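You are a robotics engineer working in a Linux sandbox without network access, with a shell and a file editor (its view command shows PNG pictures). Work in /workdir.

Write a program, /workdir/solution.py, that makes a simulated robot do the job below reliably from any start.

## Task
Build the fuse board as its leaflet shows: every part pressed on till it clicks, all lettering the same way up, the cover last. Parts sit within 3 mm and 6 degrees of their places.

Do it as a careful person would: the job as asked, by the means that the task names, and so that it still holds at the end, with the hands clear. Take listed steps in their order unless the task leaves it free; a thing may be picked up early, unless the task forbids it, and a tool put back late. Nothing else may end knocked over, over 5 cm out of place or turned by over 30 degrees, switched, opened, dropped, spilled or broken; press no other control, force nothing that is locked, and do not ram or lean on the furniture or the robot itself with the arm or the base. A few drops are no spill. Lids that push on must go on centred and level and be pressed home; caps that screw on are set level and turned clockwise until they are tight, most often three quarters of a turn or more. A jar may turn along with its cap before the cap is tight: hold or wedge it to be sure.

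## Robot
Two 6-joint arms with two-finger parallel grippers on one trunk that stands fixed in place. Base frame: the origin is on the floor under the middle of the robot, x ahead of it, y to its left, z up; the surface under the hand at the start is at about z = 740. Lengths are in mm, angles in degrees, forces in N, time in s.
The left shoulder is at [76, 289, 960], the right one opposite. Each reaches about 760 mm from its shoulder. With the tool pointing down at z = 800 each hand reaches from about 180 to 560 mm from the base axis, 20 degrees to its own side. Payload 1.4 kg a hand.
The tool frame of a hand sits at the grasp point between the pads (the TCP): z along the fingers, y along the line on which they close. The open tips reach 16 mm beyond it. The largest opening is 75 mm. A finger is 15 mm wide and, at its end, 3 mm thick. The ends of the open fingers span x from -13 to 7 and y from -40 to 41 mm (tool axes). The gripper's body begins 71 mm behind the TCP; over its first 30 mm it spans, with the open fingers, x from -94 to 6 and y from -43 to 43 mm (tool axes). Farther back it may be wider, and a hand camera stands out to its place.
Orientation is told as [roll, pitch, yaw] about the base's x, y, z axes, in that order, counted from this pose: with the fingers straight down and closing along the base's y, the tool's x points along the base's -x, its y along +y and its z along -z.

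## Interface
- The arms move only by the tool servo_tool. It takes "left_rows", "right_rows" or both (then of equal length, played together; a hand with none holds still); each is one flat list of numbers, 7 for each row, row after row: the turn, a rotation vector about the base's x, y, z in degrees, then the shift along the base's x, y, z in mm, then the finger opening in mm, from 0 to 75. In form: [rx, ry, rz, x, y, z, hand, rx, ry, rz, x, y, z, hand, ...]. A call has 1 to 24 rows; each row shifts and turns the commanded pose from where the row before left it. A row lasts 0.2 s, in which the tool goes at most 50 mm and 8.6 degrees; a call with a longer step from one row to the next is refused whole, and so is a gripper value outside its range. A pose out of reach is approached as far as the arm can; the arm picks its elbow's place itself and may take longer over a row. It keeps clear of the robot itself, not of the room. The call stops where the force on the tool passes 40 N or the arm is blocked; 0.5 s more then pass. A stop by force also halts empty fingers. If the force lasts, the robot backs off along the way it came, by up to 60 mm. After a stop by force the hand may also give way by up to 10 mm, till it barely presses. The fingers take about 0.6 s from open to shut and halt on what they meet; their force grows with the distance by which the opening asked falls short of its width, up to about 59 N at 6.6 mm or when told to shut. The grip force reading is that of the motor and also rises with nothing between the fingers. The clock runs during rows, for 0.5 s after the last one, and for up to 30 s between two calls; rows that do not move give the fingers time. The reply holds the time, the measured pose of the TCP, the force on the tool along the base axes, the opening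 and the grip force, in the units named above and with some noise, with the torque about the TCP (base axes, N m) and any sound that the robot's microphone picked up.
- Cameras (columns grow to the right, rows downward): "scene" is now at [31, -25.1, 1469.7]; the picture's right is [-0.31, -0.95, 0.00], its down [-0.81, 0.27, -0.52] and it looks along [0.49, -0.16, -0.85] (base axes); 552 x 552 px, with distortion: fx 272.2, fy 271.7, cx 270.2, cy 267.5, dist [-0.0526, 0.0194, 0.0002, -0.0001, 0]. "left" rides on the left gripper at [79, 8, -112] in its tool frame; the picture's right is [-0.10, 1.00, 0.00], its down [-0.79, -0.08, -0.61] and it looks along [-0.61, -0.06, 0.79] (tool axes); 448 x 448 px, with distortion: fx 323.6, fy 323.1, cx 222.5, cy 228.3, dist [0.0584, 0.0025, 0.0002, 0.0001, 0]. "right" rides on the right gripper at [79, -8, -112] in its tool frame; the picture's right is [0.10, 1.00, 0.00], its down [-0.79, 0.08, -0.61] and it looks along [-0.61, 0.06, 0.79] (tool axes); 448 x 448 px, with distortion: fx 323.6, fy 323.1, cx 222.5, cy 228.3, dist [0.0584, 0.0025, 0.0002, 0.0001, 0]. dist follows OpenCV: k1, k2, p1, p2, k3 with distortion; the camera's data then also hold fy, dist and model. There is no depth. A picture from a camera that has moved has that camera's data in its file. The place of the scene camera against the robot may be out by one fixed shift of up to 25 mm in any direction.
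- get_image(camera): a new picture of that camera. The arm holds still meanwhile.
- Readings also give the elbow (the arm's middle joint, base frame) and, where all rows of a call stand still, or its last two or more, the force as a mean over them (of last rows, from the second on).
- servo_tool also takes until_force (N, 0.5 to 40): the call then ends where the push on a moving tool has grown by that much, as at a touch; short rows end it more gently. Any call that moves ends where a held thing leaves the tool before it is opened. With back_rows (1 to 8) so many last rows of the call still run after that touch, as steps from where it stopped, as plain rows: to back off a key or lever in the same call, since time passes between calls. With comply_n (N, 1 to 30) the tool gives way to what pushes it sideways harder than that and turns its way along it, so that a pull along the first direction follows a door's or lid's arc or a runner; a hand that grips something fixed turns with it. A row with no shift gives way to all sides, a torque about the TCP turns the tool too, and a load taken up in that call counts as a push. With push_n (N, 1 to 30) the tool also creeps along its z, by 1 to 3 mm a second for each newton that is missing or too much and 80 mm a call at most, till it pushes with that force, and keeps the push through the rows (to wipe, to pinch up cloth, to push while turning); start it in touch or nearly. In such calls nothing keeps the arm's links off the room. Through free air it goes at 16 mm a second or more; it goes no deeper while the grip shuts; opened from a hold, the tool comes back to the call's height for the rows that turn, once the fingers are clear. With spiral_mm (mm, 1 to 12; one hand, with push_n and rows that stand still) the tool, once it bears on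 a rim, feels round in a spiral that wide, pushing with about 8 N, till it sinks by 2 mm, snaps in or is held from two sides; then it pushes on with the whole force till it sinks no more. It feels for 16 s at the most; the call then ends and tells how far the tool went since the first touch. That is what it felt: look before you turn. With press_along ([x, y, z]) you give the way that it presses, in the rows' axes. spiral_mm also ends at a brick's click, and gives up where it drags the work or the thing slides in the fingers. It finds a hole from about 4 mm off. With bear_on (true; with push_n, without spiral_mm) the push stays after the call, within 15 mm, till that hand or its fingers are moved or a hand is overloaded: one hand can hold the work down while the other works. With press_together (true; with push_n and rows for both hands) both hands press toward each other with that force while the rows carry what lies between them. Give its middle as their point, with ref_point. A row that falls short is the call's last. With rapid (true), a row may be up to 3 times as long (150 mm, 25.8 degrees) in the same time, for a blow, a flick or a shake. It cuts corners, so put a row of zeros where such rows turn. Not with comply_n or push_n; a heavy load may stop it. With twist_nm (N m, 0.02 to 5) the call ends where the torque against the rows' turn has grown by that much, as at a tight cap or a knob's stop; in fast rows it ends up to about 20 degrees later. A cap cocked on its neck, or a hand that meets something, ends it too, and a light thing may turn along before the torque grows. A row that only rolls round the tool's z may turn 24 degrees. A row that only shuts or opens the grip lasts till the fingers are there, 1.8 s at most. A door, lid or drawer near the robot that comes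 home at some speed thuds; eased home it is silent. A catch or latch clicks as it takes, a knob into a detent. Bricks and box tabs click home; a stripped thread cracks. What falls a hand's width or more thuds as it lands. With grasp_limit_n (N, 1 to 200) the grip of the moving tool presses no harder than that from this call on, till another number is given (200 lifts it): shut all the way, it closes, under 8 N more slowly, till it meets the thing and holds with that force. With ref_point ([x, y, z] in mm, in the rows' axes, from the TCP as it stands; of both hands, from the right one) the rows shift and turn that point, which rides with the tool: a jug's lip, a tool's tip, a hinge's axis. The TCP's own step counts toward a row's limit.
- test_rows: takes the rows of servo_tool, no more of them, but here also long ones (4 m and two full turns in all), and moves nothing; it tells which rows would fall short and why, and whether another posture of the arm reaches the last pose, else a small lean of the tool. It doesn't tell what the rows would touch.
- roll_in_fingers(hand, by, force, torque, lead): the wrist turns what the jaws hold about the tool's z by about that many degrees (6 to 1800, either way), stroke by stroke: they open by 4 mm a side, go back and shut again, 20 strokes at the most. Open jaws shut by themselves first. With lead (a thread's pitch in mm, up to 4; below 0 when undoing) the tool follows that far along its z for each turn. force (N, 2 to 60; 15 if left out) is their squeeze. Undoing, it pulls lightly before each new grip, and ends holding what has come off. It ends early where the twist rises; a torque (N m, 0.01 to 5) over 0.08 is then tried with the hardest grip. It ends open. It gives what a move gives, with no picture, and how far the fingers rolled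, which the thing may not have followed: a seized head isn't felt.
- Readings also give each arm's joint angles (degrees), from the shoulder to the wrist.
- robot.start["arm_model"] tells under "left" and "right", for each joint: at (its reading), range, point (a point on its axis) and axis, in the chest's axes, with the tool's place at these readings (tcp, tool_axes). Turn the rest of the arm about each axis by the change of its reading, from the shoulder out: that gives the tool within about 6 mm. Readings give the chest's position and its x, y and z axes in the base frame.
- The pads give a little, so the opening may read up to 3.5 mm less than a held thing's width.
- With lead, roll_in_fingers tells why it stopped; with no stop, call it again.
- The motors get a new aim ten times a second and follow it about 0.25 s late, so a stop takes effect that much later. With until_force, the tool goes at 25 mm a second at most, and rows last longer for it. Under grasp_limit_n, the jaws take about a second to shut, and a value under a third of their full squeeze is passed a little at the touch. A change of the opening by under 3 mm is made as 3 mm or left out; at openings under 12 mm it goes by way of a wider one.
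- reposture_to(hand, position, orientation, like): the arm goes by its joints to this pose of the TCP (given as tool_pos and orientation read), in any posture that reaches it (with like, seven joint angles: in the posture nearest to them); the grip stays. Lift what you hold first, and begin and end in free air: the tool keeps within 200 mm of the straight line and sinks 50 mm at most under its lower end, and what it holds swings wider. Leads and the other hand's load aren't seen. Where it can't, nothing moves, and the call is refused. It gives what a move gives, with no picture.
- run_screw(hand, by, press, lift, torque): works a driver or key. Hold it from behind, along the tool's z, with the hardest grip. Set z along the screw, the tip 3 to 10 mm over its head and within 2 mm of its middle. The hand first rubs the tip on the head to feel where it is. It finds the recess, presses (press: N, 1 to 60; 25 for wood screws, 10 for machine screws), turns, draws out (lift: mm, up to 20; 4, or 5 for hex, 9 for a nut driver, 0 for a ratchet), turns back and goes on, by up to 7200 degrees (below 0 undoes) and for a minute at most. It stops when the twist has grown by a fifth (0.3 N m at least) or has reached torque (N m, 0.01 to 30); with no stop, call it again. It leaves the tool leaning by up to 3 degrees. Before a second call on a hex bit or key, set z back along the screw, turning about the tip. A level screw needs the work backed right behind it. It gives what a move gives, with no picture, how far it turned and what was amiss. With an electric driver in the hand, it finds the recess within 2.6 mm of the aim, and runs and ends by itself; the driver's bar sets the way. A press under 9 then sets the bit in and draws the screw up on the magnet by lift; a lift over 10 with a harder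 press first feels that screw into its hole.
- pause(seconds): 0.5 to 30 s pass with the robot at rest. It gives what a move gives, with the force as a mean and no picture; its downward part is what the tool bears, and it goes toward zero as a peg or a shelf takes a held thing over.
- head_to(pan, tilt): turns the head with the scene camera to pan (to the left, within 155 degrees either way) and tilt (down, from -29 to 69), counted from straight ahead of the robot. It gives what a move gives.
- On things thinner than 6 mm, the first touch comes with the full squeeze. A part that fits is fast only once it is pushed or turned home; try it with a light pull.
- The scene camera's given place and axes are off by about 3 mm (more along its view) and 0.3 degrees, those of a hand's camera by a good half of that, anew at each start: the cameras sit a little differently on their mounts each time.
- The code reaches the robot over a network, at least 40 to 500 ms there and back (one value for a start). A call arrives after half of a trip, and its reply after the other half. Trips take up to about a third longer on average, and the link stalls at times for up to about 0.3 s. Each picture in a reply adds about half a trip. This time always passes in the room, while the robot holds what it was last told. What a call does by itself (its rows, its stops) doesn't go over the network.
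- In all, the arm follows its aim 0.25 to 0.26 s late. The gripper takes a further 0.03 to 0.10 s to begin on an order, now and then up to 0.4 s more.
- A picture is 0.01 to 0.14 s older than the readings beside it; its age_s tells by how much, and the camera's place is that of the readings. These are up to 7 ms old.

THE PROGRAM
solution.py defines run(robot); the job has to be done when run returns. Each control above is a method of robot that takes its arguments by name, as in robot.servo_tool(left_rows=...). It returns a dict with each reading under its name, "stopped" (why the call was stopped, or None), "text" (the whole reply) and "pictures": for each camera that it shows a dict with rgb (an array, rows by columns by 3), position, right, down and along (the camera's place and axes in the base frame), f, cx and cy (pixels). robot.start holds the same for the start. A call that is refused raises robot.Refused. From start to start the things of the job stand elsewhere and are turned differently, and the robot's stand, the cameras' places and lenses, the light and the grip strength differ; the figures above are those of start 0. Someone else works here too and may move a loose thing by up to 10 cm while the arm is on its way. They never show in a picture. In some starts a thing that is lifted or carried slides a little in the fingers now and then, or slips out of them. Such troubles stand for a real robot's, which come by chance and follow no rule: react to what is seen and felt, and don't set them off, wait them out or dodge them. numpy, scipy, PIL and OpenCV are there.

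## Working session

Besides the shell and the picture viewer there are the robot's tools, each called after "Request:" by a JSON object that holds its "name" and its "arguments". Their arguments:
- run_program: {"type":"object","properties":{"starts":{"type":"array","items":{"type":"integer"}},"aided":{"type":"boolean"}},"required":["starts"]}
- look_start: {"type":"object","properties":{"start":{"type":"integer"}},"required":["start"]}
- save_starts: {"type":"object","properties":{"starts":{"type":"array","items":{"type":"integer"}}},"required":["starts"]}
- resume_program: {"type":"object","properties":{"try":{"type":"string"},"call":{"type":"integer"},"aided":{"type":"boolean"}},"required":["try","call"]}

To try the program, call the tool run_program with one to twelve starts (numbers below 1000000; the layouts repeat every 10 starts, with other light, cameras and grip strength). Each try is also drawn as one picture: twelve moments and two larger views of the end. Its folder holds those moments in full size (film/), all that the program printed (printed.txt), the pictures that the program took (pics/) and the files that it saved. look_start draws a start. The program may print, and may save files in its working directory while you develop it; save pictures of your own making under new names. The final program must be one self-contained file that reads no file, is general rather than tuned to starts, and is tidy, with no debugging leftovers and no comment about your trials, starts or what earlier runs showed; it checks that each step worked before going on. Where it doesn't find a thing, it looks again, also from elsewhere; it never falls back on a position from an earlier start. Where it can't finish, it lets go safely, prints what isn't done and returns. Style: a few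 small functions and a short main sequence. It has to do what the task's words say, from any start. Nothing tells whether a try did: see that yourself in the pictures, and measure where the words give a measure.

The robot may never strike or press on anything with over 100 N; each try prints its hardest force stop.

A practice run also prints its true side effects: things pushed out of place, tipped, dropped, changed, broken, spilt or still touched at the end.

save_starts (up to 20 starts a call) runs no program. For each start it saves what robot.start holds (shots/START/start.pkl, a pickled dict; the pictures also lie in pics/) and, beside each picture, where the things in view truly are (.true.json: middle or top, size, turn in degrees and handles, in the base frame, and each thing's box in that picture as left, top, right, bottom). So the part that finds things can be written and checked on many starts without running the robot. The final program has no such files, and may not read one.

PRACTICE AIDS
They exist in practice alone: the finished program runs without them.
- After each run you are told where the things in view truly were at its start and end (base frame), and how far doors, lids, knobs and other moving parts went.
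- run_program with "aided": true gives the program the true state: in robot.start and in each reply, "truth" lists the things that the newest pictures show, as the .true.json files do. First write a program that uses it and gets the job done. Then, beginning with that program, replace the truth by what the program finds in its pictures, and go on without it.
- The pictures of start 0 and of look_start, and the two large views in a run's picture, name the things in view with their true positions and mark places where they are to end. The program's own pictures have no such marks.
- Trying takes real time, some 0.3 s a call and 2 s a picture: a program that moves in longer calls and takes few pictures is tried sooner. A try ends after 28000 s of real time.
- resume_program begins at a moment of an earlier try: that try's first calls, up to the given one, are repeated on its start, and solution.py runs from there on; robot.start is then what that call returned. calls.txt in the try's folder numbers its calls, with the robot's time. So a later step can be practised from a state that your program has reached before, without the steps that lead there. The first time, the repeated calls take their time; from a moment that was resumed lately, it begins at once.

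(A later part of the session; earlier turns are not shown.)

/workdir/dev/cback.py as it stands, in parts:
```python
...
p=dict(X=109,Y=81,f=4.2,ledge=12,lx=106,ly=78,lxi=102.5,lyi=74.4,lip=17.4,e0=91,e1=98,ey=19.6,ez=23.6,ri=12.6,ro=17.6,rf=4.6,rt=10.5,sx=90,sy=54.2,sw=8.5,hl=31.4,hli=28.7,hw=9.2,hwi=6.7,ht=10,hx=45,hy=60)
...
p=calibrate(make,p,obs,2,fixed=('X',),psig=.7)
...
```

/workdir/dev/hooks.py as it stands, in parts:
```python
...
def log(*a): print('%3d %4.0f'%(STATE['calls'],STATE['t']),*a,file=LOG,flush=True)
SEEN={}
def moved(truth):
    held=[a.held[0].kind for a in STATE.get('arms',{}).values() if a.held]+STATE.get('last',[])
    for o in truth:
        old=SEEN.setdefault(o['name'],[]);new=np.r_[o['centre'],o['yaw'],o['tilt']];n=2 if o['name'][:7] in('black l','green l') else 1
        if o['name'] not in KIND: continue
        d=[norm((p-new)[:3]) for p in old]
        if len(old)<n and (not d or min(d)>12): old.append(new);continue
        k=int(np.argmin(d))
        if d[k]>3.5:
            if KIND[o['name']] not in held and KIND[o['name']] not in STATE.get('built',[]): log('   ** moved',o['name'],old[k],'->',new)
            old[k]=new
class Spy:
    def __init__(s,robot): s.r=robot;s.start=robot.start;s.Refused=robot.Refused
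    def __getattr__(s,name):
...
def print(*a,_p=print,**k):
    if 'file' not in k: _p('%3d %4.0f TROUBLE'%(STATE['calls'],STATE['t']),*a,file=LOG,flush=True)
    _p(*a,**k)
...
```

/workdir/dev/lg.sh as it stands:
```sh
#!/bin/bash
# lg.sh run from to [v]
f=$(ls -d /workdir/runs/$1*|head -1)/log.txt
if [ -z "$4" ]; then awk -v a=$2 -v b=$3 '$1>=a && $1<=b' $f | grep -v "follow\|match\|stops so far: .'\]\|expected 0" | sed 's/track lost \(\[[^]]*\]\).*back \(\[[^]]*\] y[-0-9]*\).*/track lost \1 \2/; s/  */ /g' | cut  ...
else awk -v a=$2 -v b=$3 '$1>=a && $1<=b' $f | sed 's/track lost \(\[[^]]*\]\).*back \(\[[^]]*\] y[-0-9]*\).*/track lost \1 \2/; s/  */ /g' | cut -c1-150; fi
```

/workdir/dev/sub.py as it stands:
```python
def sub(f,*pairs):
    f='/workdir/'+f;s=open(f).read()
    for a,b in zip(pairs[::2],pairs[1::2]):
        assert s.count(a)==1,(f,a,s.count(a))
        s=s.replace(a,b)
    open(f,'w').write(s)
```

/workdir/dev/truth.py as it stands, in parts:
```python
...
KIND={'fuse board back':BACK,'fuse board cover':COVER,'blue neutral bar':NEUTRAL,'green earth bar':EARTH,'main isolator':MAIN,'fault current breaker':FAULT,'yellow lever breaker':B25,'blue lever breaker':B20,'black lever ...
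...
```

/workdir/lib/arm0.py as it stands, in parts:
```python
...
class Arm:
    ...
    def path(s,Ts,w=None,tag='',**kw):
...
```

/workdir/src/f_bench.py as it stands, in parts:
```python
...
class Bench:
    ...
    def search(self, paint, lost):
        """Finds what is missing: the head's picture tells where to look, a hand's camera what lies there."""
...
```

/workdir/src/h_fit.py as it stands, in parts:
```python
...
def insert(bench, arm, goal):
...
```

```bash
cd /workdir; dev/lg.sh 038_start34 205 345; echo ....; dev/lg.sh 038_start34 520 580
```

```text
205 448 ** moved black lever breaker [ 486. -33. 778. -131. 0.] -> [480. 58. 778. -79. 0.]
205 448 ** moved black lever breaker [480. 58. 778. -79. 0.] -> [ 486. -33. 778. -131. 0.]
206 448 ** moved black lever breaker [ 486. -33. 778. -131. 0.] -> [480. 58. 778. -79. 0.]
206 448 ** moved black lever breaker [480. 58. 778. -79. 0.] -> [ 486. -33. 778. -131. 0.]
206 448 identify green earth bar 0.59 [ 481.6 -295.9 745.9] off [ 0.1 -0.2] yaw -152 up 0.03 ['green earth [482.0, -296.0] y-152 t90 z740.0'] pic 206
206 448 calibrated r [-0. 0.1 -0. -2. -1. -3.4 -8.5 -0.2 3.6] [ 481.4 -295.7 746. ] tilt 1.7
207 451 ** moved black lever breaker [ 486. -33. 778. -131. 0.] -> [480. 58. 778. -79. 0.]
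207 451 ** moved black lever breaker [480. 58. 778. -79. 0.] -> [ 486. -33. 778. -131. 0.]
208 451 ** moved black lever breaker [ 486. -33. 778. -131. 0.] -> [480. 58. 778. -79. 0.]
208 451 ** moved black lever breaker [480. 58. 778. -79. 0.] -> [ 486. -33. 778. -131. 0.]
209 454 ** moved black lever breaker [ 486. -33. 778. -131. 0.] -> [480. 58. 778. -79. 0.]
209 454 ** moved black lever breaker [480. 58. 778. -79. 0.] -> [ 486. -33. 778. -131. 0.]
210 456 ** moved black lever breaker [ 486. -33. 778. -131. 0.] -> [480. 58. 778. -79. 0.]
210 456 ** moved black lever breaker [480. 58. 778. -79. 0.] -> [ 486. -33. 778. -131. 0.]
211 457 ** moved black lever breaker [ 486. -33. 778. -131. 0.] -> [480. 58. 778. -79. 0.]
211 457 ** moved black lever breaker [480. 58. 778. -79. 0.] -> [ 486. -33. 778. -131. 0.]
212 457 ** moved black lever breaker [ 486. -33. 778. -131. 0.] -> [480. 58. 778. -79. 0.]
212 457 ** moved black lever breaker [480. 58. 778. -79. 0.] -> [ 486. -33. 778. -131. 0.]
212 457 held w 55.1 [-0.5 -1.2 -0. 0.2 -0.7 0. ]
212 457 PUT [ 532.5 -528.4 740. ] yaw 131
213 463 ** moved black lever breaker [ 486. -33. 778. -131. 0.] -> [480. 58. 778. -79. 0.]
213 463 ** moved black lever breaker [480. 58. 778. -79. 0.] -> [ 486. -33. 778. -131. 0.]
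214 466 ** moved black lever breaker [ 486. -33. 778. -131. 0.] -> [480. 58. 778. -79. 0.]
214 466 ** moved black lever breaker [480. 58. 778. -79. 0.] -> [ 486. -33. 778. -131. 0.]
215 466 ** moved black lever breaker [ 486. -33. 778. -131. 0.] -> [480. 58. 778. -79. 0.]
215 466 ** moved black lever breaker [480. 58. 778. -79. 0.] -> [ 486. -33. 778. -131. 0.]
216 468 ** moved black lever breaker [ 486. -33. 778. -131. 0.] -> [480. 58. 778. -79. 0.]
216 468 ** moved black lever breaker [480. 58. 778. -79. 0.] -> [ 486. -33. 778. -131. 0.]
217 469 ** moved black lever breaker [ 486. -33. 778. -131. 0.] -> [480. 58. 778. -79. 0.]
217 469 ** moved black lever breaker [480. 58. 778. -79. 0.] -> [ 486. -33. 778. -131. 0.]
217 469 let_go [ 524.9 -537.9 772.9] [-6.5, 6.8, 5.9]
218 470 ** moved black lever breaker [ 486. -33. 778. -131. 0.] -> [480. 58. 778. -79. 0.]
218 470 ** moved black lever breaker [480. 58. 778. -79. 0.] -> [ 486. -33. 778. -131. 0.]
219 471 ** moved black lever breaker [ 486. -33. 778. -131. 0.] -> [480. 58. 778. -79. 0.]
219 471 ** moved black lever breaker [480. 58. 778. -79. 0.] -> [ 486. -33. 778. -131. 0.]
220 473 ** moved black lever breaker [ 486. -33. 778. -131. 0.] -> [480. 58. 778. -79. 0.]
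220 473 ** moved black lever breaker [480. 58. 778. -79. 0.] -> [ 486. -33. 778. -131. 0.]
221 478 ** moved black lever breaker [ 486. -33. 778. -131. 0.] -> [480. 58. 778. -79. 0.]
221 478 ** moved black lever breaker [480. 58. 778. -79. 0.] -> [ 486. -33. 778. -131. 0.]
222 479 ** moved black lever breaker [ 486. -33. 778. -131. 0.] -> [480. 58. 778. -79. 0.]
222 479 ** moved black lever breaker [480. 58. 778. -79. 0.] -> [ 486. -33. 778. -131. 0.]
223 479 ** moved black lever breaker [ 486. -33. 778. -131. 0.] -> [480. 58. 778. -79. 0.]
223 479 ** moved black lever breaker [480. 58. 778. -79. 0.] -> [ 486. -33. 778. -131. 0.]
223 479 track lost [] [359.0, -141.0] y-73
223 479 PICK green earth bar [ 532.7 -536.1] right x 7.5 lean 8
224 480 ** moved black lever breaker [ 486. -33. 778. -131. 0.] -> [480. 58. 778. -79. 0.]
224 480 ** moved black lever breaker [480. 58. 778. -79. 0.] -> [ 486. -33. 778. -131. 0.]
225 485 ** moved black lever breaker [ 486. -33. 778. -131. 0.] -> [480. 58. 778. -79. 0.]
225 485 ** moved black lever breaker [480. 58. 778. -79. 0.] -> [ 486. -33. 778. -131. 0.]
226 485 ** moved black lever breaker [ 486. -33. 778. -131. 0.] -> [480. 58. 778. -79. 0.]
226 485 ** moved black lever breaker [480. 58. 778. -79. 0.] -> [ 486. -33. 778. -131. 0.]
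226 485 identify green earth bar 0.46 [ 534.2 -531.7 755.1] off [0. 0.1] yaw 130 up 1.00 ['green earth [532.0, -533.0] y131 t0 z740.0'] pic 226
226 485 calibrated r [-0. 0.2 -0. -2. -1. -3.4 -8.5 -0.3 3.7] [ 534.2 -531.7 754.7] tilt 0.8
227 489 ** moved black lever breaker [ 486. -33. 778. -131. 0.] -> [480. 58. 778. -79. 0.]
227 489 ** moved black lever breaker [480. 58. 778. -79. 0.] -> [ 486. -33. 778. -131. 0.]
228 489 ** moved black lever breaker [ 486. -33. 778. -131. 0.] -> [480. 58. 778. -79. 0.]
228 489 ** moved black lever breaker [480. 58. 778. -79. 0.] -> [ 486. -33. 778. -131. 0.]
229 491 ** moved black lever breaker [ 486. -33. 778. -131. 0.] -> [480. 58. 778. -79. 0.]
229 491 ** moved black lever breaker [480. 58. 778. -79. 0.] -> [ 486. -33. 778. -131. 0.]
230 493 ** moved black lever breaker [ 486. -33. 778. -131. 0.] -> [480. 58. 778. -79. 0.]
230 493 ** moved black lever breaker [480. 58. 778. -79. 0.] -> [ 486. -33. 778. -131. 0.]
231 495 ** moved black lever breaker [ 486. -33. 778. -131. 0.] -> [480. 58. 778. -79. 0.]
231 495 ** moved black lever breaker [480. 58. 778. -79. 0.] -> [ 486. -33. 778. -131. 0.]
232 495 ** moved black lever breaker [ 486. -33. 778. -131. 0.] -> [480. 58. 778. -79. 0.]
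232 495 ** moved black lever breaker [480. 58. 778. -79. 0.] -> [ 486. -33. 778. -131. 0.]
232 495 held w 55.1 [ 1.3 -1.7 -0.6 0.1 -0.4 -0.2]
232 495 INSERT green earth bar q [19.5 58.7 67.2 63.9 90.5 6.2]
233 501 ** moved black lever breaker [ 486. -33. 778. -131. 0.] -> [480. 58. 778. -79. 0.]
233 501 ** moved black lever breaker [480. 58. 778. -79. 0.] -> [ 486. -33. 778. -131. 0.]
234 504 ** moved black lever breaker [ 486. -33. 778. -131. 0.] -> [480. 58. 778. -79. 0.]
234 504 ** moved black lever breaker [480. 58. 778. -79. 0.] -> [ 486. -33. 778. -131. 0.]
235 504 ** moved black lever breaker [ 486. -33. 778. -131. 0.] -> [480. 58. 778. -79. 0.]
235 504 ** moved black lever breaker [480. 58. 778. -79. 0.] -> [ 486. -33. 778. -131. 0.]
235 504 off [-3.9 0. 28.4] [359.0, -141.0] y-73 t t0) green(41.9,58.3,29 y1 t11)
236 506 ** moved black lever breaker [ 486. -33. 778. -131. 0.] -> [480. 58. 778. -79. 0.]
236 506 ** moved black lever breaker [480. 58. 778. -79. 0.] -> [ 486. -33. 778. -131. 0.]
237 507 ** moved black lever breaker [ 486. -33. 778. -131. 0.] -> [480. 58. 778. -79. 0.]
237 507 ** moved black lever breaker [480. 58. 778. -79. 0.] -> [ 486. -33. 778. -131. 0.]
238 507 ** moved black lever breaker [ 486. -33. 778. -131. 0.] -> [480. 58. 778. -79. 0.]
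238 507 ** moved black lever breaker [480. 58. 778. -79. 0.] -> [ 486. -33. 778. -131. 0.]
238 507 off [-4.1 0.9 13.8] [359.0, -141.0] y-73 t t0) green(41.2,59.6,15 y1 t12)
239 512 ** moved black lever breaker [ 486. -33. 778. -131. 0.] -> [480. 58. 778. -79. 0.]
239 512 ** moved black lever breaker [480. 58. 778. -79. 0.] -> [ 486. -33. 778. -131. 0.]
240 512 ** moved black lever breaker [ 486. -33. 778. -131. 0.] -> [480. 58. 778. -79. 0.]
240 512 ** moved black lever breaker [480. 58. 778. -79. 0.] -> [ 486. -33. 778. -131. 0.]
240 512 off [ 1.6 -6.4 5.9] [360.0, -141.0] y-73 t 1 t0) green(45.8,54.0,9 y0 t1)
241 513 ** moved black lever breaker [ 486. -33. 778. -131. 0.] -> [480. 58. 778. -79. 0.]
241 513 ** moved black lever breaker [480. 58. 778. -79. 0.] -> [ 486. -33. 778. -131. 0.]
242 514 ** moved black lever breaker [ 486. -33. 778. -131. 0.] -> [480. 58. 778. -79. 0.]
242 514 ** moved black lever breaker [480. 58. 778. -79. 0.] -> [ 486. -33. 778. -131. 0.]
243 516 ** moved black lever breaker [ 486. -33. 778. -131. 0.] -> [480. 58. 778. -79. 0.]
243 516 ** moved black lever breaker [480. 58. 778. -79. 0.] -> [ 486. -33. 778. -131. 0.]
244 516 ** moved black lever breaker [ 486. -33. 778. -131. 0.] -> [480. 58. 778. -79. 0.]
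244 516 ** moved black lever breaker [480. 58. 778. -79. 0.] -> [ 486. -33. 778. -131. 0.]
244 516 off [-5.3 1.1 10.5] [360.0, -141.0] y-73 t t0) green(40.0,58.9,12 y1 t14)
245 521 ** moved black lever breaker [ 486. -33. 778. -131. 0.] -> [480. 58. 778. -79. 0.]
245 521 ** moved black lever breaker [480. 58. 778. -79. 0.] -> [ 486. -33. 778. -131. 0.]
246 521 ** moved black lever breaker [ 486. -33. 778. -131. 0.] -> [480. 58. 778. -79. 0.]
246 521 ** moved black lever breaker [480. 58. 778. -79. 0.] -> [ 486. -33. 778. -131. 0.]
246 521 off [ 3. -0.3 5.2] [360.0, -141.0] y-73 t 1 t0) green(47.5,59.7,8 y0 t2)
247 522 ** moved black lever breaker [ 486. -33. 778. -131. 0.] -> [480. 58. 778. -79. 0.]
247 522 ** moved black lever breaker [480. 58. 778. -79. 0.] -> [ 486. -33. 778. -131. 0.]
248 524 ** moved black lever breaker [ 486. -33. 778. -131. 0.] -> [480. 58. 778. -79. 0.]
248 524 ** moved black lever breaker [480. 58. 778. -79. 0.] -> [ 486. -33. 778. -131. 0.]
249 525 ** moved black lever breaker [ 486. -33. 778. -131. 0.] -> [480. 58. 778. -79. 0.]
249 525 ** moved black lever breaker [480. 58. 778. -79. 0.] -> [ 486. -33. 778. -131. 0.]
250 525 ** moved black lever breaker [ 486. -33. 778. -131. 0.] -> [480. 58. 778. -79. 0.]
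250 525 ** moved black lever breaker [480. 58. 778. -79. 0.] -> [ 486. -33. 778. -131. 0.]
250 525 off [-2.8 0.4 10.6] [360.0, -141.0] y-73 t t0) green(42.8,58.0,12 y0 t13)
251 530 ** moved black lever breaker [ 486. -33. 778. -131. 0.] -> [480. 58. 778. -79. 0.]
251 530 ** moved black lever breaker [480. 58. 778. -79. 0.] -> [ 486. -33. 778. -131. 0.]
252 530 ** moved black lever breaker [ 486. -33. 778. -131. 0.] -> [480. 58. 778. -79. 0.]
252 530 ** moved black lever breaker [480. 58. 778. -79. 0.] -> [ 486. -33. 778. -131. 0.]
252 530 off [0.4 4.8 5.8] [357.0, -142.0] y-73 t t0) green(46.8,64.1,9 y-1 t3)
253 531 ** moved black lever breaker [ 486. -33. 778. -131. 0.] -> [480. 58. 778. -79. 0.]
253 531 ** moved black lever breaker [480. 58. 778. -79. 0.] -> [ 486. -33. 778. -131. 0.]
254 532 ** moved black lever breaker [ 486. -33. 778. -131. 0.] -> [480. 58. 778. -79. 0.]
254 532 ** moved black lever breaker [480. 58. 778. -79. 0.] -> [ 486. -33. 778. -131. 0.]
255 534 ** moved black lever breaker [ 486. -33. 778. -131. 0.] -> [480. 58. 778. -79. 0.]
255 534 ** moved black lever breaker [480. 58. 778. -79. 0.] -> [ 486. -33. 778. -131. 0.]
256 534 ** moved black lever breaker [ 486. -33. 778. -131. 0.] -> [480. 58. 778. -79. 0.]
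256 534 ** moved black lever breaker [480. 58. 778. -79. 0.] -> [ 486. -33. 778. -131. 0.]
256 534 off [-3.6 -0.5 10.8] [357.0, -142.0] y-73 t 0) green(42.5,57.1,13 y-1 t14)
257 539 ** moved black lever breaker [ 486. -33. 778. -131. 0.] -> [480. 58. 778. -79. 0.]
257 539 ** moved black lever breaker [480. 58. 778. -79. 0.] -> [ 486. -33. 778. -131. 0.]
258 539 ** moved black lever breaker [ 486. -33. 778. -131. 0.] -> [480. 58. 778. -79. 0.]
258 539 ** moved black lever breaker [480. 58. 778. -79. 0.] -> [ 486. -33. 778. -131. 0.]
258 539 off [ 4.1 -0.5 5.1] [357.0, -142.0] y-73 t t0) green(49.4,59.1,7 y-2 t3)
259 540 ** moved black lever breaker [ 486. -33. 778. -131. 0.] -> [480. 58. 778. -79. 0.]
259 540 ** moved black lever breaker [480. 58. 778. -79. 0.] -> [ 486. -33. 778. -131. 0.]
260 541 ** moved black lever breaker [ 486. -33. 778. -131. 0.] -> [480. 58. 778. -79. 0.]
260 541 ** moved black lever breaker [480. 58. 778. -79. 0.] -> [ 486. -33. 778. -131. 0.]
260 541 -> None
260 541 TROUBLE the green earth bar does not click
260 541 PUT [ 532.7 -536.1 740. ] yaw 131
261 547 ** moved black lever breaker [ 486. -33. 778. -131. 0.] -> [480. 58. 778. -79. 0.]
261 547 ** moved black lever breaker [480. 58. 778. -79. 0.] -> [ 486. -33. 778. -131. 0.]
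262 550 ** moved black lever breaker [ 486. -33. 778. -131. 0.] -> [480. 58. 778. -79. 0.]
262 550 ** moved black lever breaker [480. 58. 778. -79. 0.] -> [ 486. -33. 778. -131. 0.]
263 550 ** moved black lever breaker [ 486. -33. 778. -131. 0.] -> [480. 58. 778. -79. 0.]
263 550 ** moved black lever breaker [480. 58. 778. -79. 0.] -> [ 486. -33. 778. -131. 0.]
264 551 ** moved black lever breaker [ 486. -33. 778. -131. 0.] -> [480. 58. 778. -79. 0.]
264 551 ** moved black lever breaker [480. 58. 778. -79. 0.] -> [ 486. -33. 778. -131. 0.]
265 553 ** moved black lever breaker [ 486. -33. 778. -131. 0.] -> [480. 58. 778. -79. 0.]
265 553 ** moved black lever breaker [480. 58. 778. -79. 0.] -> [ 486. -33. 778. -131. 0.]
266 554 ** moved black lever breaker [ 486. -33. 778. -131. 0.] -> [480. 58. 778. -79. 0.]
266 554 ** moved black lever breaker [480. 58. 778. -79. 0.] -> [ 486. -33. 778. -131. 0.]
266 554 let_go [ 532.8 -538.2 768.8] [-4.2, 3.3, 4.9]
267 555 ** moved black lever breaker [ 486. -33. 778. -131. 0.] -> [480. 58. 778. -79. 0.]
267 555 ** moved black lever breaker [480. 58. 778. -79. 0.] -> [ 486. -33. 778. -131. 0.]
268 556 ** moved black lever breaker [ 486. -33. 778. -131. 0.] -> [480. 58. 778. -79. 0.]
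268 556 ** moved black lever breaker [480. 58. 778. -79. 0.] -> [ 486. -33. 778. -131. 0.]
269 558 ** moved black lever breaker [ 486. -33. 778. -131. 0.] -> [480. 58. 778. -79. 0.]
269 558 ** moved black lever breaker [480. 58. 778. -79. 0.] -> [ 486. -33. 778. -131. 0.]
270 563 ** moved black lever breaker [ 486. -33. 778. -131. 0.] -> [480. 58. 778. -79. 0.]
270 563 ** moved black lever breaker [480. 58. 778. -79. 0.] -> [ 486. -33. 778. -131. 0.]
271 564 ** moved black lever breaker [ 486. -33. 778. -131. 0.] -> [480. 58. 778. -79. 0.]
271 564 ** moved black lever breaker [480. 58. 778. -79. 0.] -> [ 486. -33. 778. -131. 0.]
272 564 ** moved black lever breaker [ 486. -33. 778. -131. 0.] -> [480. 58. 778. -79. 0.]
272 564 ** moved black lever breaker [480. 58. 778. -79. 0.] -> [ 486. -33. 778. -131. 0.]
272 564 track lost [] [357.0, -142.0] y-73
272 564 PICK green earth bar [ 532.6 -531.8] right x 7.5 lean 8
273 566 ** moved black lever breaker [ 486. -33. 778. -131. 0.] -> [480. 58. 778. -79. 0.]
273 566 ** moved black lever breaker [480. 58. 778. -79. 0.] -> [ 486. -33. 778. -131. 0.]
274 570 ** moved black lever breaker [ 486. -33. 778. -131. 0.] -> [480. 58. 778. -79. 0.]
274 570 ** moved black lever breaker [480. 58. 778. -79. 0.] -> [ 486. -33. 778. -131. 0.]
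275 570 ** moved black lever breaker [ 486. -33. 778. -131. 0.] -> [480. 58. 778. -79. 0.]
275 570 ** moved black lever breaker [480. 58. 778. -79. 0.] -> [ 486. -33. 778. -131. 0.]
275 570 identify green earth bar 0.47 [ 538. -532.6 754.1] off [-0.1 -0.1] yaw -48 up 1.00 ['green earth [536.0, -533.0] y132 t0 z740.0'] pic 275
275 570 calibrated r [-0. 0.2 -0. -2. -1. -3.4 -8.5 -0.3 3.7] [ 538.1 -532.5 754.4] tilt 0.5
< truncated lines 171-313 >
...480. 58. 778. -79. 0.] -> [ 486. -33. 778. -131. 0.]
336 679 ** moved black lever breaker [ 486. -33. 778. -131. 0.] -> [480. 58. 778. -79. 0.]
336 679 ** moved black lever breaker [480. 58. 778. -79. 0.] -> [ 486. -33. 778. -131. 0.]
336 679 off [-2.5 2.3 14.1] [355.0, -143.0] y-74 t t0) green(44.3,60.1,15 y0 t12)
337 684 ** moved black lever breaker [ 486. -33. 778. -131. 0.] -> [480. 58. 778. -79. 0.]
337 684 ** moved black lever breaker [480. 58. 778. -79. 0.] -> [ 486. -33. 778. -131. 0.]
338 684 ** moved black lever breaker [ 486. -33. 778. -131. 0.] -> [480. 58. 778. -79. 0.]
338 684 ** moved black lever breaker [480. 58. 778. -79. 0.] -> [ 486. -33. 778. -131. 0.]
338 684 off [0.2 2. 5.8] [353.0, -144.0] y-75 t 1 t0) green(45.7,62.3,9 y0 t2)
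339 685 ** moved black lever breaker [ 486. -33. 778. -131. 0.] -> [480. 58. 778. -79. 0.]
339 685 ** moved black lever breaker [480. 58. 778. -79. 0.] -> [ 486. -33. 778. -131. 0.]
340 686 ** moved black lever breaker [ 486. -33. 778. -131. 0.] -> [480. 58. 778. -79. 0.]
340 686 ** moved black lever breaker [480. 58. 778. -79. 0.] -> [ 486. -33. 778. -131. 0.]
341 688 ** moved black lever breaker [ 486. -33. 778. -131. 0.] -> [480. 58. 778. -79. 0.]
341 688 ** moved black lever breaker [480. 58. 778. -79. 0.] -> [ 486. -33. 778. -131. 0.]
342 688 ** moved black lever breaker [ 486. -33. 778. -131. 0.] -> [480. 58. 778. -79. 0.]
342 688 ** moved black lever breaker [480. 58. 778. -79. 0.] -> [ 486. -33. 778. -131. 0.]
342 688 off [-5.9 0.3 9.8] [353.0, -144.0] y-75 t t0) green(40.0,56.6,12 y0 t14)
343 693 ** moved black lever breaker [ 486. -33. 778. -131. 0.] -> [480. 58. 778. -79. 0.]
343 693 ** moved black lever breaker [480. 58. 778. -79. 0.] -> [ 486. -33. 778. -131. 0.]
344 693 ** moved black lever breaker [ 486. -33. 778. -131. 0.] -> [480. 58. 778. -79. 0.]
344 693 ** moved black lever breaker [480. 58. 778. -79. 0.] -> [ 486. -33. 778. -131. 0.]
344 693 off [2.9 1.1 6.1] [353.0, -144.0] y-75 t t0) green(48.6,61.5,9 y-1 t2)
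345 694 ** moved black lever breaker [ 486. -33. 778. -131. 0.] -> [480. 58. 778. -79. 0.]
345 694 ** moved black lever breaker [480. 58. 778. -79. 0.] -> [ 486. -33. 778. -131. 0.]
....
520 1017 ** moved black lever breaker [ 486. -33. 778. -131. 0.] -> [480. 58. 778. -79. 0.]
520 1017 ** moved black lever breaker [480. 58. 778. -79. 0.] -> [ 486. -33. 778. -131. 0.]
521 1017 ** moved black lever breaker [ 486. -33. 778. -131. 0.] -> [480. 58. 778. -79. 0.]
521 1017 ** moved black lever breaker [480. 58. 778. -79. 0.] -> [ 486. -33. 778. -131. 0.]
521 1017 off [ 4.9 -3. 92.2] [353.0, -141.0] y-76 t t0) fault(-30.6,-2.7,97 y3 t1)
522 1019 ** moved black lever breaker [ 486. -33. 778. -131. 0.] -> [480. 58. 778. -79. 0.]
522 1019 ** moved black lever breaker [480. 58. 778. -79. 0.] -> [ 486. -33. 778. -131. 0.]
523 1021 ** moved black lever breaker [ 486. -33. 778. -131. 0.] -> [480. 58. 778. -79. 0.]
523 1021 ** moved black lever breaker [480. 58. 778. -79. 0.] -> [ 486. -33. 778. -131. 0.]
524 1021 ** moved black lever breaker [ 486. -33. 778. -131. 0.] -> [480. 58. 778. -79. 0.]
524 1021 ** moved black lever breaker [480. 58. 778. -79. 0.] -> [ 486. -33. 778. -131. 0.]
524 1021 off [ 2.3 1.1 25.2] [353.0, -141.0] y-76 t t0) fault(-31.8,0.7,30 y0 t1)
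525 1027 ** moved black lever breaker [ 486. -33. 778. -131. 0.] -> [480. 58. 778. -79. 0.]
525 1027 ** moved black lever breaker [480. 58. 778. -79. 0.] -> [ 486. -33. 778. -131. 0.]
526 1028 ** moved black lever breaker [ 486. -33. 778. -131. 0.] -> [480. 58. 778. -79. 0.]
526 1028 ** moved black lever breaker [480. 58. 778. -79. 0.] -> [ 486. -33. 778. -131. 0.]
527 1028 ** moved black lever breaker [ 486. -33. 778. -131. 0.] -> [480. 58. 778. -79. 0.]
527 1028 ** moved black lever breaker [480. 58. 778. -79. 0.] -> [ 486. -33. 778. -131. 0.]
527 1028 off [-0.7 -0.7 1.6] [353.0, -141.0] y-76 t t0) fault(-36.1,-0.3,6 y0 t1)
528 1030 ** moved black lever breaker [ 486. -33. 778. -131. 0.] -> [480. 58. 778. -79. 0.]
528 1030 ** moved black lever breaker [480. 58. 778. -79. 0.] -> [ 486. -33. 778. -131. 0.]
529 1031 ** moved black lever breaker [ 486. -33. 778. -131. 0.] -> [480. 58. 778. -79. 0.]
529 1031 ** moved black lever breaker [480. 58. 778. -79. 0.] -> [ 486. -33. 778. -131. 0.]
530 1032 ** moved black lever breaker [ 486. -33. 778. -131. 0.] -> [480. 58. 778. -79. 0.]
530 1032 ** moved black lever breaker [480. 58. 778. -79. 0.] -> [ 486. -33. 778. -131. 0.]
531 1034 ** moved black lever breaker [ 486. -33. 778. -131. 0.] -> [480. 58. 778. -79. 0.]
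531 1034 ** moved black lever breaker [480. 58. 778. -79. 0.] -> [ 486. -33. 778. -131. 0.]
532 1035 ** moved black lever breaker [ 486. -33. 778. -131. 0.] -> [480. 58. 778. -79. 0.]
532 1035 ** moved black lever breaker [480. 58. 778. -79. 0.] -> [ 486. -33. 778. -131. 0.]
533 1037 ** moved black lever breaker [ 486. -33. 778. -131. 0.] -> [480. 58. 778. -79. 0.]
533 1037 ** moved black lever breaker [480. 58. 778. -79. 0.] -> [ 486. -33. 778. -131. 0.]
534 1038 ** moved black lever breaker [ 486. -33. 778. -131. 0.] -> [480. 58. 778. -79. 0.]
534 1038 ** moved black lever breaker [480. 58. 778. -79. 0.] -> [ 486. -33. 778. -131. 0.]
534 1038 !! servo_tool ['heard: snap'] None
534 1038 let_go [ 337.5 -107.5 812.5] [5.4, 0.2, 26.1]
535 1039 ** moved black lever breaker [ 486. -33. 778. -131. 0.] -> [480. 58. 778. -79. 0.]
535 1039 ** moved black lever breaker [480. 58. 778. -79. 0.] -> [ 486. -33. 778. -131. 0.]
536 1040 ** moved black lever breaker [ 486. -33. 778. -131. 0.] -> [480. 58. 778. -79. 0.]
536 1040 ** moved black lever breaker [480. 58. 778. -79. 0.] -> [ 486. -33. 778. -131. 0.]
537 1042 ** moved black lever breaker [ 486. -33. 778. -131. 0.] -> [480. 58. 778. -79. 0.]
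537 1042 ** moved black lever breaker [480. 58. 778. -79. 0.] -> [ 486. -33. 778. -131. 0.]
537 1042 -> True
538 1048 ** moved black lever breaker [ 486. -33. 778. -131. 0.] -> [480. 58. 778. -79. 0.]
538 1048 ** moved black lever breaker [480. 58. 778. -79. 0.] -> [ 486. -33. 778. -131. 0.]
539 1049 ** moved black lever breaker [ 486. -33. 778. -131. 0.] -> [480. 58. 778. -79. 0.]
539 1049 ** moved black lever breaker [480. 58. 778. -79. 0.] -> [ 486. -33. 778. -131. 0.]
540 1050 ** moved black lever breaker [ 486. -33. 778. -131. 0.] -> [480. 58. 778. -79. 0.]
540 1050 ** moved black lever breaker [480. 58. 778. -79. 0.] -> [ 486. -33. 778. -131. 0.]
541 1050 ** moved black lever breaker [ 486. -33. 778. -131. 0.] -> [480. 58. 778. -79. 0.]
541 1050 ** moved black lever breaker [480. 58. 778. -79. 0.] -> [ 486. -33. 778. -131. 0.]
541 1050 track lost [] [353.0, -141.0] y-76
541 1050 PICK yellow breaker [271.7 117.6] left y -15.0 lean 15
542 1051 ** moved black lever breaker [ 486. -33. 778. -131. 0.] -> [480. 58. 778. -79. 0.]
542 1051 ** moved black lever breaker [480. 58. 778. -79. 0.] -> [ 486. -33. 778. -131. 0.]
543 1057 ** moved black lever breaker [ 486. -33. 778. -131. 0.] -> [480. 58. 778. -79. 0.]
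543 1057 ** moved black lever breaker [480. 58. 778. -79. 0.] -> [ 486. -33. 778. -131. 0.]
544 1058 ** moved black lever breaker [ 486. -33. 778. -131. 0.] -> [480. 58. 778. -79. 0.]
544 1058 ** moved black lever breaker [480. 58. 778. -79. 0.] -> [ 486. -33. 778. -131. 0.]
545 1058 ** moved black lever breaker [ 486. -33. 778. -131. 0.] -> [480. 58. 778. -79. 0.]
545 1058 ** moved black lever breaker [480. 58. 778. -79. 0.] -> [ 486. -33. 778. -131. 0.]
545 1058 identify yellow breaker 0.66 [270.9 118.6 777. ] off [0. 0.1] yaw -91 up 1.00 ['yellow leve [274.0, 121.0] y-91 t0 z740.0'] pic 545
545 1058 calibrated l [-0. 0.2 0. -1.4 -1.1 1.5 -5.8 4.3 1. ] [271.1 118.5 777.3] tilt 0.8
546 1062 ** moved black lever breaker [ 486. -33. 778. -131. 0.] -> [480. 58. 778. -79. 0.]
546 1062 ** moved black lever breaker [480. 58. 778. -79. 0.] -> [ 486. -33. 778. -131. 0.]
547 1062 ** moved black lever breaker [ 486. -33. 778. -131. 0.] -> [480. 58. 778. -79. 0.]
547 1062 ** moved black lever breaker [480. 58. 778. -79. 0.] -> [ 486. -33. 778. -131. 0.]
548 1064 ** moved black lever breaker [ 486. -33. 778. -131. 0.] -> [480. 58. 778. -79. 0.]
548 1064 ** moved black lever breaker [480. 58. 778. -79. 0.] -> [ 486. -33. 778. -131. 0.]
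549 1066 ** moved black lever breaker [ 486. -33. 778. -131. 0.] -> [480. 58. 778. -79. 0.]
549 1066 ** moved black lever breaker [480. 58. 778. -79. 0.] -> [ 486. -33. 778. -131. 0.]
550 1067 ** moved black lever breaker [ 486. -33. 778. -131. 0.] -> [480. 58. 778. -79. 0.]
550 1067 ** moved black lever breaker [480. 58. 778. -79. 0.] -> [ 486. -33. 778. -131. 0.]
551 1067 ** moved black lever breaker [ 486. -33. 778. -131. 0.] -> [480. 58. 778. -79. 0.]
551 1067 ** moved black lever breaker [480. 58. 778. -79. 0.] -> [ 486. -33. 778. -131. 0.]
551 1067 held w 44.2 [-0.1 -1. -0.5 -0.4 0.7 0. ]
551 1067 INSERT yellow breaker q [ 55.8 62.4 46.5 57.4 86.1 -18.3]
551 1067 TROUBLE the left arm finds no clear way
551 1067 PUT [271.7 117.6 740. ] yaw -93
552 1070 ** moved black lever breaker [ 486. -33. 778. -131. 0.] -> [480. 58. 778. -79. 0.]
552 1070 ** moved black lever breaker [480. 58. 778. -79. 0.] -> [ 486. -33. 778. -131. 0.]
553 1070 ** moved black lever breaker [ 486. -33. 778. -131. 0.] -> [480. 58. 778. -79. 0.]
553 1070 ** moved black lever breaker [480. 58. 778. -79. 0.] -> [ 486. -33. 778. -131. 0.]
554 1072 ** moved black lever breaker [ 486. -33. 778. -131. 0.] -> [480. 58. 778. -79. 0.]
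554 1072 ** moved black lever breaker [480. 58. 778. -79. 0.] -> [ 486. -33. 778. -131. 0.]
555 1073 ** moved black lever breaker [ 486. -33. 778. -131. 0.] -> [480. 58. 778. -79. 0.]
555 1073 ** moved black lever breaker [480. 58. 778. -79. 0.] -> [ 486. -33. 778. -131. 0.]
556 1074 ** moved black lever breaker [ 486. -33. 778. -131. 0.] -> [480. 58. 778. -79. 0.]
556 1074 ** moved black lever breaker [480. 58. 778. -79. 0.] -> [ 486. -33. 778. -131. 0.]
556 1074 let_go [271.8 116.6 809.2] [-2.0, 0.6, 9.5]
557 1075 ** moved black lever breaker [ 486. -33. 778. -131. 0.] -> [480. 58. 778. -79. 0.]
557 1075 ** moved black lever breaker [480. 58. 778. -79. 0.] -> [ 486. -33. 778. -131. 0.]
558 1076 ** moved black lever breaker [ 486. -33. 778. -131. 0.] -> [480. 58. 778. -79. 0.]
558 1076 ** moved black lever breaker [480. 58. 778. -79. 0.] -> [ 486. -33. 778. -131. 0.]
559 1078 ** moved black lever breaker [ 486. -33. 778. -131. 0.] -> [480. 58. 778. -79. 0.]
559 1078 ** moved black lever breaker [480. 58. 778. -79. 0.] -> [ 486. -33. 778. -131. 0.]
560 1084 ** moved black lever breaker [ 486. -33. 778. -131. 0.] -> [480. 58. 778. -79. 0.]
560 1084 ** moved black lever breaker [480. 58. 778. -79. 0.] -> [ 486. -33. 778. -131. 0.]
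561 1085 ** moved black lever breaker [ 486. -33. 778. -131. 0.] -> [480. 58. 778. -79. 0.]
561 1085 ** moved black lever breaker [480. 58. 778. -79. 0.] -> [ 486. -33. 778. -131. 0.]
562 1086 ** moved black lever breaker [ 486. -33. 778. -131. 0.] -> [480. 58. 778. -79. 0.]
562 1086 ** moved black lever breaker [480. 58. 778. -79. 0.] -> [ 486. -33. 778. -131. 0.]
563 1086 ** moved black lever breaker [ 486. -33. 778. -131. 0.] -> [480. 58. 778. -79. 0.]
563 1086 ** moved black lever breaker [480. 58. 778. -79. 0.] -> [ 486. -33. 778. -131. 0.]
563 1086 track lost [] [353.0, -141.0] y-76
563 1086 PICK yellow breaker [274.5 118.1] left y -15.0 lean 15
564 1087 ** moved black lever breaker [ 486. -33. 778. -131. 0.] -> [480. 58. 778. -79. 0.]
564 1087 ** moved black lever breaker [480. 58. 778. -79. 0.] -> [ 486. -33. 778. -131. 0.]
565 1093 ** moved black lever breaker [ 486. -33. 778. -131. 0.] -> [480. 58. 778. -79. 0.]
565 1093 ** moved black lever breaker [480. 58. 778. -79. 0.] -> [ 486. -33. 778. -131. 0.]
566 1093 ** moved black lever breaker [ 486. -33. 778. -131. 0.] -> [480. 58. 778. -79. 0.]
566 1093 ** moved black lever breaker [480. 58. 778. -79. 0.] -> [ 486. -33. 778. -131. 0.]
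567 1093 ** moved black lever breaker [ 486. -33. 778. -131. 0.] -> [480. 58. 778. -79. 0.]
567 1093 ** moved black lever breaker [480. 58. 778. -79. 0.] -> [ 486. -33. 778. -131. 0.]
567 1093 identify yellow breaker 0.66 [270.9 117.6 776.9] off [ 0. -0.1] yaw -93 up 1.00 ['yellow leve [274.0, 121.0] y-93 t0 z740.0'] pic 567
567 1093 calibrated l [-0. 0.3 -0. -1.4 -1. 1.4 -5.9 4. 1.5] [271.1 117.7 777.3] tilt 0.6
568 1097 ** moved black lever breaker [ 486. -33. 778. -131. 0.] -> [480. 58. 778. -79. 0.]
568 1097 ** moved black lever breaker [480. 58. 778. -79. 0.] -> [ 486. -33. 778. -131. 0.]
569 1097 ** moved black lever breaker [ 486. -33. 778. -131. 0.] -> [480. 58. 778. -79. 0.]
569 1097 ** moved black lever breaker [480. 58. 778. -79. 0.] -> [ 486. -33. 778. -131. 0.]
570 1100 ** moved black lever breaker [ 486. -33. 778. -131. 0.] -> [480. 58. 778. -79. 0.]
570 1100 ** moved black lever breaker [480. 58. 778. -79. 0.] -> [ 486. -33. 778. -131. 0.]
571 1102 ** moved black lever breaker [ 486. -33. 778. -131. 0.] -> [480. 58. 778. -79. 0.]
571 1102 ** moved black lever breaker [480. 58. 778. -79. 0.] -> [ 486. -33. 778. -131. 0.]
572 1103 ** moved black lever breaker [ 486. -33. 778. -131. 0.] -> [480. 58. 778. -79. 0.]
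572 1103 ** moved black lever breaker [480. 58. 778. -79. 0.] -> [ 486. -33. 778. -131. 0.]
573 1103 ** moved black lever breaker [ 486. -33. 778. -131. 0.] -> [480. 58. 778. -79. 0.]
573 1103 ** moved black lever breaker [480. 58. 778. -79. 0.] -> [ 486. -33. 778. -131. 0.]
573 1103 held w 44.2 [-0.4 -1.2 0.1 -0.3 0.6 0.1]
573 1103 INSERT yellow breaker q [ 55.8 62.2 46.6 57.4 86.1 -18.1]
573 1103 TROUBLE the left arm finds no clear way
573 1103 PUT [274.5 118.1 740. ] yaw -92
574 1106 ** moved black lever breaker [ 486. -33. 778. -131. 0.] -> [480. 58. 778. -79. 0.]
574 1106 ** moved black lever breaker [480. 58. 778. -79. 0.] -> [ 486. -33. 778. -131. 0.]
575 1106 ** moved black lever breaker [ 486. -33. 778. -131. 0.] -> [480. 58. 778. -79. 0.]
575 1106 ** moved black lever breaker [480. 58. 778. -79. 0.] -> [ 486. -33. 778. -131. 0.]
576 1108 ** moved black lever breaker [ 486. -33. 778. -131. 0.] -> [480. 58. 778. -79. 0.]
576 1108 ** moved black lever breaker [480. 58. 778. -79. 0.] -> [ 486. -33. 778. -131. 0.]
577 1109 ** moved black lever breaker [ 486. -33. 778. -131. 0.] -> [480. 58. 778. -79. 0.]
577 1109 ** moved black lever breaker [480. 58. 778. -79. 0.] -> [ 486. -33. 778. -131. 0.]
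578 1111 ** moved black lever breaker [ 486. -33. 778. -131. 0.] -> [480. 58. 778. -79. 0.]
578 1111 ** moved black lever breaker [480. 58. 778. -79. 0.] -> [ 486. -33. 778. -131. 0.]
578 1111 let_go [274.6 116.1 809.6] [-1.7, -1.1, 12.0]
579 1112 ** moved black lever breaker [ 486. -33. 778. -131. 0.] -> [480. 58. 778. -79. 0.]
579 1112 ** moved black lever breaker [480. 58. 778. -79. 0.] -> [ 486. -33. 778. -131. 0.]
580 1113 ** moved black lever breaker [ 486. -33. 778. -131. 0.] -> [480. 58. 778. -79. 0.]
580 1113 ** moved black lever breaker [480. 58. 778. -79. 0.] -> [ 486. -33. 778. -131. 0.]
```

```bash
cd /workdir; python3 - <<'E'
import sys;sys.path.insert(0,'dev')
from sub import sub
sub('dev/hooks.py','''    for o in truth:
        old=SEEN''','''    for o in truth:
        if o['name'][:7] in('black l','green l'):
            both=sorted(tuple(p['centre']) for p in truth if p['name']==o['name'])
            if len(both)<2: continue
        old=SEEN''','''        if len(old)<n and (not d or min(d)>12): old.append(new);continue
''','''        if len(old)<n and (not d or min(d)>12): old.append(new);continue
        if n==2 and min(d)>3.5:
            other=[p['centre'] for p in truth if p['name']==o['name'] and p is not o][0]
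            d=[-norm(p[:3]-other) for p in old];k=int(np.argmin(d))
            if KIND[o['name']] not in held: log('   ** moved',o['name'],old[k],'->',new)
            old[k]=new;continue
''')
E
cat > dev/lg.sh <<'E'
#!/bin/bash
# lg.sh run from to [v]
f=$(ls -d /workdir/runs/$1*|head -1)/log.txt
if [ -z "$4" ]; then awk -v a=$2 -v b=$3 '$1>=a && $1<=b' $f | grep -v "follow\|match\|stops so far: .'\]\|expected 0\|calibrated"
else awk -v a=$2 -v b=$3 '$1>=a && $1<=b' $f; fi | awk '!/\*\* moved/ || n[$5 $6]++<3' | sed 's/track lost \(\[[^]]*\]\).*back \(\[[^]]*\] y[-0-9]*\).*/track lost \1 \2/; s/  */ /g' | cut -c1-150 | head -${N:-70}
E
cat > dev/ins.py <<'E'
"""ins.py run-prefix...: per insert: number of slides and the misses"""
import sys,glob,re
from collections import defaultdict
stat=defaultdict(list)
for pre in sys.argv[1:]:
    if pre=='-v': continue
    for f in sorted(glob.glob(f'/workdir/runs/{pre}*/log.txt')):
        cur=None
        for l in open(f):
            if 'INSERT' in l: cur=[l.split()[0],re.search(r'INSERT (.*) q',l).group(1),l.split(' q ')[1].strip(),[]]
            elif cur and '   off' in l: cur[3].append(re.search(r'off (\[[^]]*\])',l).group(1))
            elif cur and ('  ->' in l[:14] or 'TROUBLE' in l):
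                n=len(cur[3])//2 if '->' in l else 0;ok='True' in l
                stat[cur[1]].append(str(n)+('' if ok else '!'))
                if '-v' in sys.argv and (n>1 or not ok): print(f.split('/')[-2],cur[0],cur[1],cur[2],ok,' '.join(re.sub(' +',' ',o) for o in cur[3][1:]))
                cur=None
for k,v in stat.items(): print(k,' '.join(v))
E
python3 dev/ins.py 038 -v
```

```text
038_start30 112 blue neutral bar [28.6 58.4 64.5 44.  92.4 11.3] False [ 0.2 1.6 12.7] [0.5 2.6 6.3] [-0.2 1.5 12.8] [0.2 3.9 5.6] [-4.6 1.7 13.2] [-1.7 1.6 7.7] [-3.1 3.2 12.6] [-0.2 3.7 6.2]
038_start30 251 green earth bar [17.4 62.3 57.2 54.8 88.8 -0.5] True [-0.4 -0.7 11.8] [ 3.7 -0.2 4.9] [-5.4 1.8 10.8] [0.2 1.8 5.8] [-5.1 1.7 11.5] [0.3 1.7 5.6] [-4.3 1.9 11.9] [ 0. -0.4 1.6]
038_start30 417 fault current breaker [ 30.5  44.   81.4  55.5  81.3 -79.2] False [ 6.2 1.2 25.5] [ 1.5 -0.9 5.6] [ 2.6 -3.5 20.9] [ 1.5 -0.8 5.6] [ 3.6 -1.9 22. ] [ 1.5 -1. 5.7] [ 3.5 -2.1 21.1] [ 1.5 -0.9 5.7]
038_start31 185 green earth bar [ 6.8 59.6 62.3 50.9 90.8  6.8] True [-1.9 1.8 14.9] [ 3.8 -3.8 6.3] [0.2 1.1 7.5] [-0.2 -0.7 0.8]
038_start31 309 fault current breaker [ 9.4 40.7 91.2 46.8 82.2 99. ] True [ 6.3 2.3 24.5] [0.5 5.7 5. ] [ 6.5 -3.5 22.8] [ 0.7 -0.3 0.8]
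038_start33 571 green breaker [ 36.4  40.5  87.2  47.3  89.5 -65.9] True [ 5.8 -2.3 26.4] [-0.7 6.7 5.2] [ 4.2 -0.1 22.7] [ 0.5 -0.5 0.5]
038_start34 232 green earth bar [19.5 58.7 67.2 63.9 90.5  6.2] False [-4.1 0.9 13.8] [ 1.6 -6.4 5.9] [-5.3 1.1 10.5] [ 3. -0.3 5.2] [-2.8 0.4 10.6] [0.4 4.8 5.8] [-3.6 -0.5 10.8] [ 4.1 -0.5 5.1]
038_start34 281 green earth bar [19.5 58.5 67.4 63.9 90.8  6.3] False [-3.9 1.6 13.2] [ 1. -5.3 5.9] [-5.2 -0.1 9.3] [0.4 5.1 5.5] [-4.1 1. 9.9] [0.2 1.2 5.5] [-4.2 0.6 11.1] [0.2 1.1 5.4]
038_start34 330 green earth bar [18.7 58.  68.9 62.9 90.9  5.1] False [-2.5 2.3 14.1] [0.2 2. 5.8] [-5.9 0.3 9.8] [2.9 1.1 6.1] [-1.6 1.4 11.5] [0.3 1.3 6. ] [-4.3 1.2 11.3] [2.8 1.7 5.9]
038_start34 551 yellow breaker [ 55.8  62.4  46.5  57.4  86.1 -18.3] False 
038_start34 573 yellow breaker [ 55.8  62.2  46.6  57.4  86.1 -18.1] False 
038_start34 595 yellow breaker [ 55.8  62.4  46.4  57.6  86.  -18. ] False 
038_start34 617 yellow breaker [ 55.7  62.2  46.6  57.6  85.8 -17.7] False 
038_start34 639 yellow breaker [ 55.8  62.6  46.1  57.7  86.  -17.7] False 
038_start34 661 yellow breaker [ 55.8  62.4  46.5  57.5  85.8 -18.1] False 
038_start34 683 yellow breaker [ 55.7  62.3  46.7  57.6  85.8 -18. ] False 
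038_start34 705 yellow breaker [ 55.7  62.   47.3  57.1  85.7 -17.8] False 
038_start34 727 yellow breaker [ 55.8  62.1  46.9  57.5  85.9 -17.5] False 
038_start34 749 yellow breaker [ 55.8  61.6  48.1  56.5  85.8 -17.5] False 
038_start34 771 yellow breaker [ 55.9  62.5  46.6  57.5  86.  -17.2] False 
038_start34 793 yellow breaker [ 55.8  61.7  47.6  56.5  85.7 -17.7] False 
038_start35 214 green earth bar [29.1 41.9 99.2 38.6 91.   4.1] False [ 0.8 5.9 14.4] [ 0.3 -0.6 3.4] [-5.2 -1.3 14.5] [-1.3 -0.4 4.4] [-1.6 -1.8 14.6] [ 0.3 -0.1 3.2] [-4.9 -1.4 14. ] [ 0.3 -0.1 3.5]
038_start35 307 green earth bar [28.4 43.6 95.8 40.2 91.   4.1] False [-1.6 -1.5 13. ] [ 0.8 -0.1 1.9] [-3.9 -1.2 12.6] [ 0.6 -0.2 1.8] [-3.9 -0.8 14.1] [-2.9 -0.1 4.9] [-2.4 -2.5 13.2] [ 0.2 -0.4 1.3]
038_start35 510 fault current breaker [11.8 42.5 86.3 50.  91.  76.9] False [ 7. -2.1 26.9] [3.2 0.2 1.2] [-0.7 5.9 6.6] [1. 5.4 5.7] [-0.5 13.1 6.3] [-0.6 3.4 5.6] [1.4 5.5 8.1] [-0.8 2.4 5.5]
038_start37 554 green breaker [ 3.7 44.7 80.8 52.  88.8 80.1] True [ 6.1 1.9 26.3] [ 2.8 13.3 5.9] [ 3. -0.9 23.2] [0.3 0.6 0.2]
038_start37 692 green breaker [ 1.2 46.6 76.3 54.3 88.6 77.5] True [ 6.2 1.4 27.1] [-0.3 10.1 4.5] [ 1.8 -1. 24.1] [-0.1 -0.2 0.8]
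038_start37 734 cover [ 11.3  31.2 101.8  44.1  88.2  87.6] False 
038_start38 670 green breaker [ 10.3  29.9 105.8  44.   90.4  89.8] False 
038_start38 748 green breaker [  7.2  29.8 106.1  43.7  90.   86.5] False [ 4.2 0. 23.6] [-0.6 8.9 4.7] [ 3.4 -0.8 22.6] [ 0.5 -1.5 17.1] [ 5.2 -1.3 21.9] [-0.3 -1.6 17.1] [ 3.7 -1.2 21.1] [-0.5 10.3 4.1]
038_start39 124 blue neutral bar [  6.   57.5  67.   54.2  91.5 -16.6] True [-1.9 5.5 11.9] [ 5.4 -1.9 5.2] [-5.9 2.7 14.6] [ 5. -0.7 5.9] [-5.9 0.3 13.3] [0.4 1.5 1. ] [-0.6 1. 3.7] [ 0.6 -0.6 0.2]
blue neutral bar 4! 1 1 1 1 1 1 1 1 1 4
green earth bar 4 2 1 1 4! 4! 4! 1 4! 4! 1 1 1 1 1
main isolator 1 1 1 1 1 1 1 1 1 1
fault current breaker 4! 1 2 1 1 1 4! 1 1 1 1 1
yellow breaker 1 1 1 1 0! 0! 0! 0! 0! 0! 0! 0! 0! 0! 0! 0! 1 1 1 1 1
blue breaker 1 1 1 1 1 1 1 1 1
black breaker 1 1 1 1 1 1 1 1 1 1 1 1 1 1 1 1 1 1
green breaker 1 1 1 1 1 1 1 2 1 1 1 1 2 2 0! 1 4! 1 1 1
cover 1 1 1 1 1 1 0! 1 1 1
```

```bash
cd /workdir; ls dev lib; grep -ln "spiral\|dither" dev/* lib/* *.py runs/*/solution.py 2>/dev/null | head; ls runs/038_start34 | head -20; cat dev/x3.py | head -40
```

```text
dev:
back.pkl
bar.pkl
calib.py
cback.py
cback2.py
cbar.py
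fits.pkl
gather.py
hooks.py
ins.py
kcal.py
kcal2.py
kcal3.py
kcal4.py
kcal5.py
kcal6.py
lagfit.py
lagfit2.py
lg.sh
nocover.py
plot.py
rec.py
resume.txt
selfc.py
selfc2.py
selfc3.py
shifts.pkl
show.py
sub.py
t1.py
t2.py
tann.py
tback.py
tid.py
tid2.py
truth.py
tscene.py
x0.py
x1.py
x2.py
x3.py

lib:
__pycache__
arm0.py
arm1.py
calib.py
dbg.py
exp.py
kin.py
vis.py
runs/011_start4/solution.py
runs/023_start20/solution.py
calls.txt
film
film.png
fol.pkl
log.txt
pics
printed.txt
rec.pkl
snaps
solution.py
def cov(): return truth_board().split(' ',1)[-1][:22]+truth_board()[-30:]
def insert(bench,arm,goal):
    fit, ground = Fit(bench, arm, goal), bench.ground()
    start = fit.way[0, :5]
    above = start + (0, 0, max(10, 8 - ground.clearance(apply(goal, arm.held[0].shape.rim), 16) - start[2]), 0, 0)
    arm.travel(fit.tool(*above), ground)
    fit.look()
    arm.line(fit.tool(*above))
    arm.line(fit.tool(*start))
    fit.look()
    fit.slide(fit.way)
    print('in',fit.look(),cov())
    let_go(arm,20)
    arm.grip(0);arm.look();print('let go',cov(),[o for o in STATE['truth'] if 'cover' in o['name']])
    R=arm.T[:3,:3];B=fit.T
    for x,y in (0,-33),(0,33),(95,0),(-95,0):
        p=apply(B,np.array([x,y,59.]))
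        T=pose(p+17*UP,R)
        arm.line(raised(arm.T,15));arm.line(raised(T,40));arm.line(raised(T,5));arm.line(raised(T,-5),free=False)
        q=arm.q
        for force in range(9,45,3):
            try: told=arm.follow([q+arm.torque_shift(q,-force*UP,apply(arm.T,np.array([0,0,17.])))],False)
            except Trouble as t: print(t);break
            if 'snap' in told: break
        print(x,y,force,arm.reply['right_ft_force'],'snap' in told);arm.look();print(cov())
        arm.relax();arm.line(raised(arm.T,20))
        if 'snap' in told: break
    arm.look();print(cov())
    raise SystemExit
```

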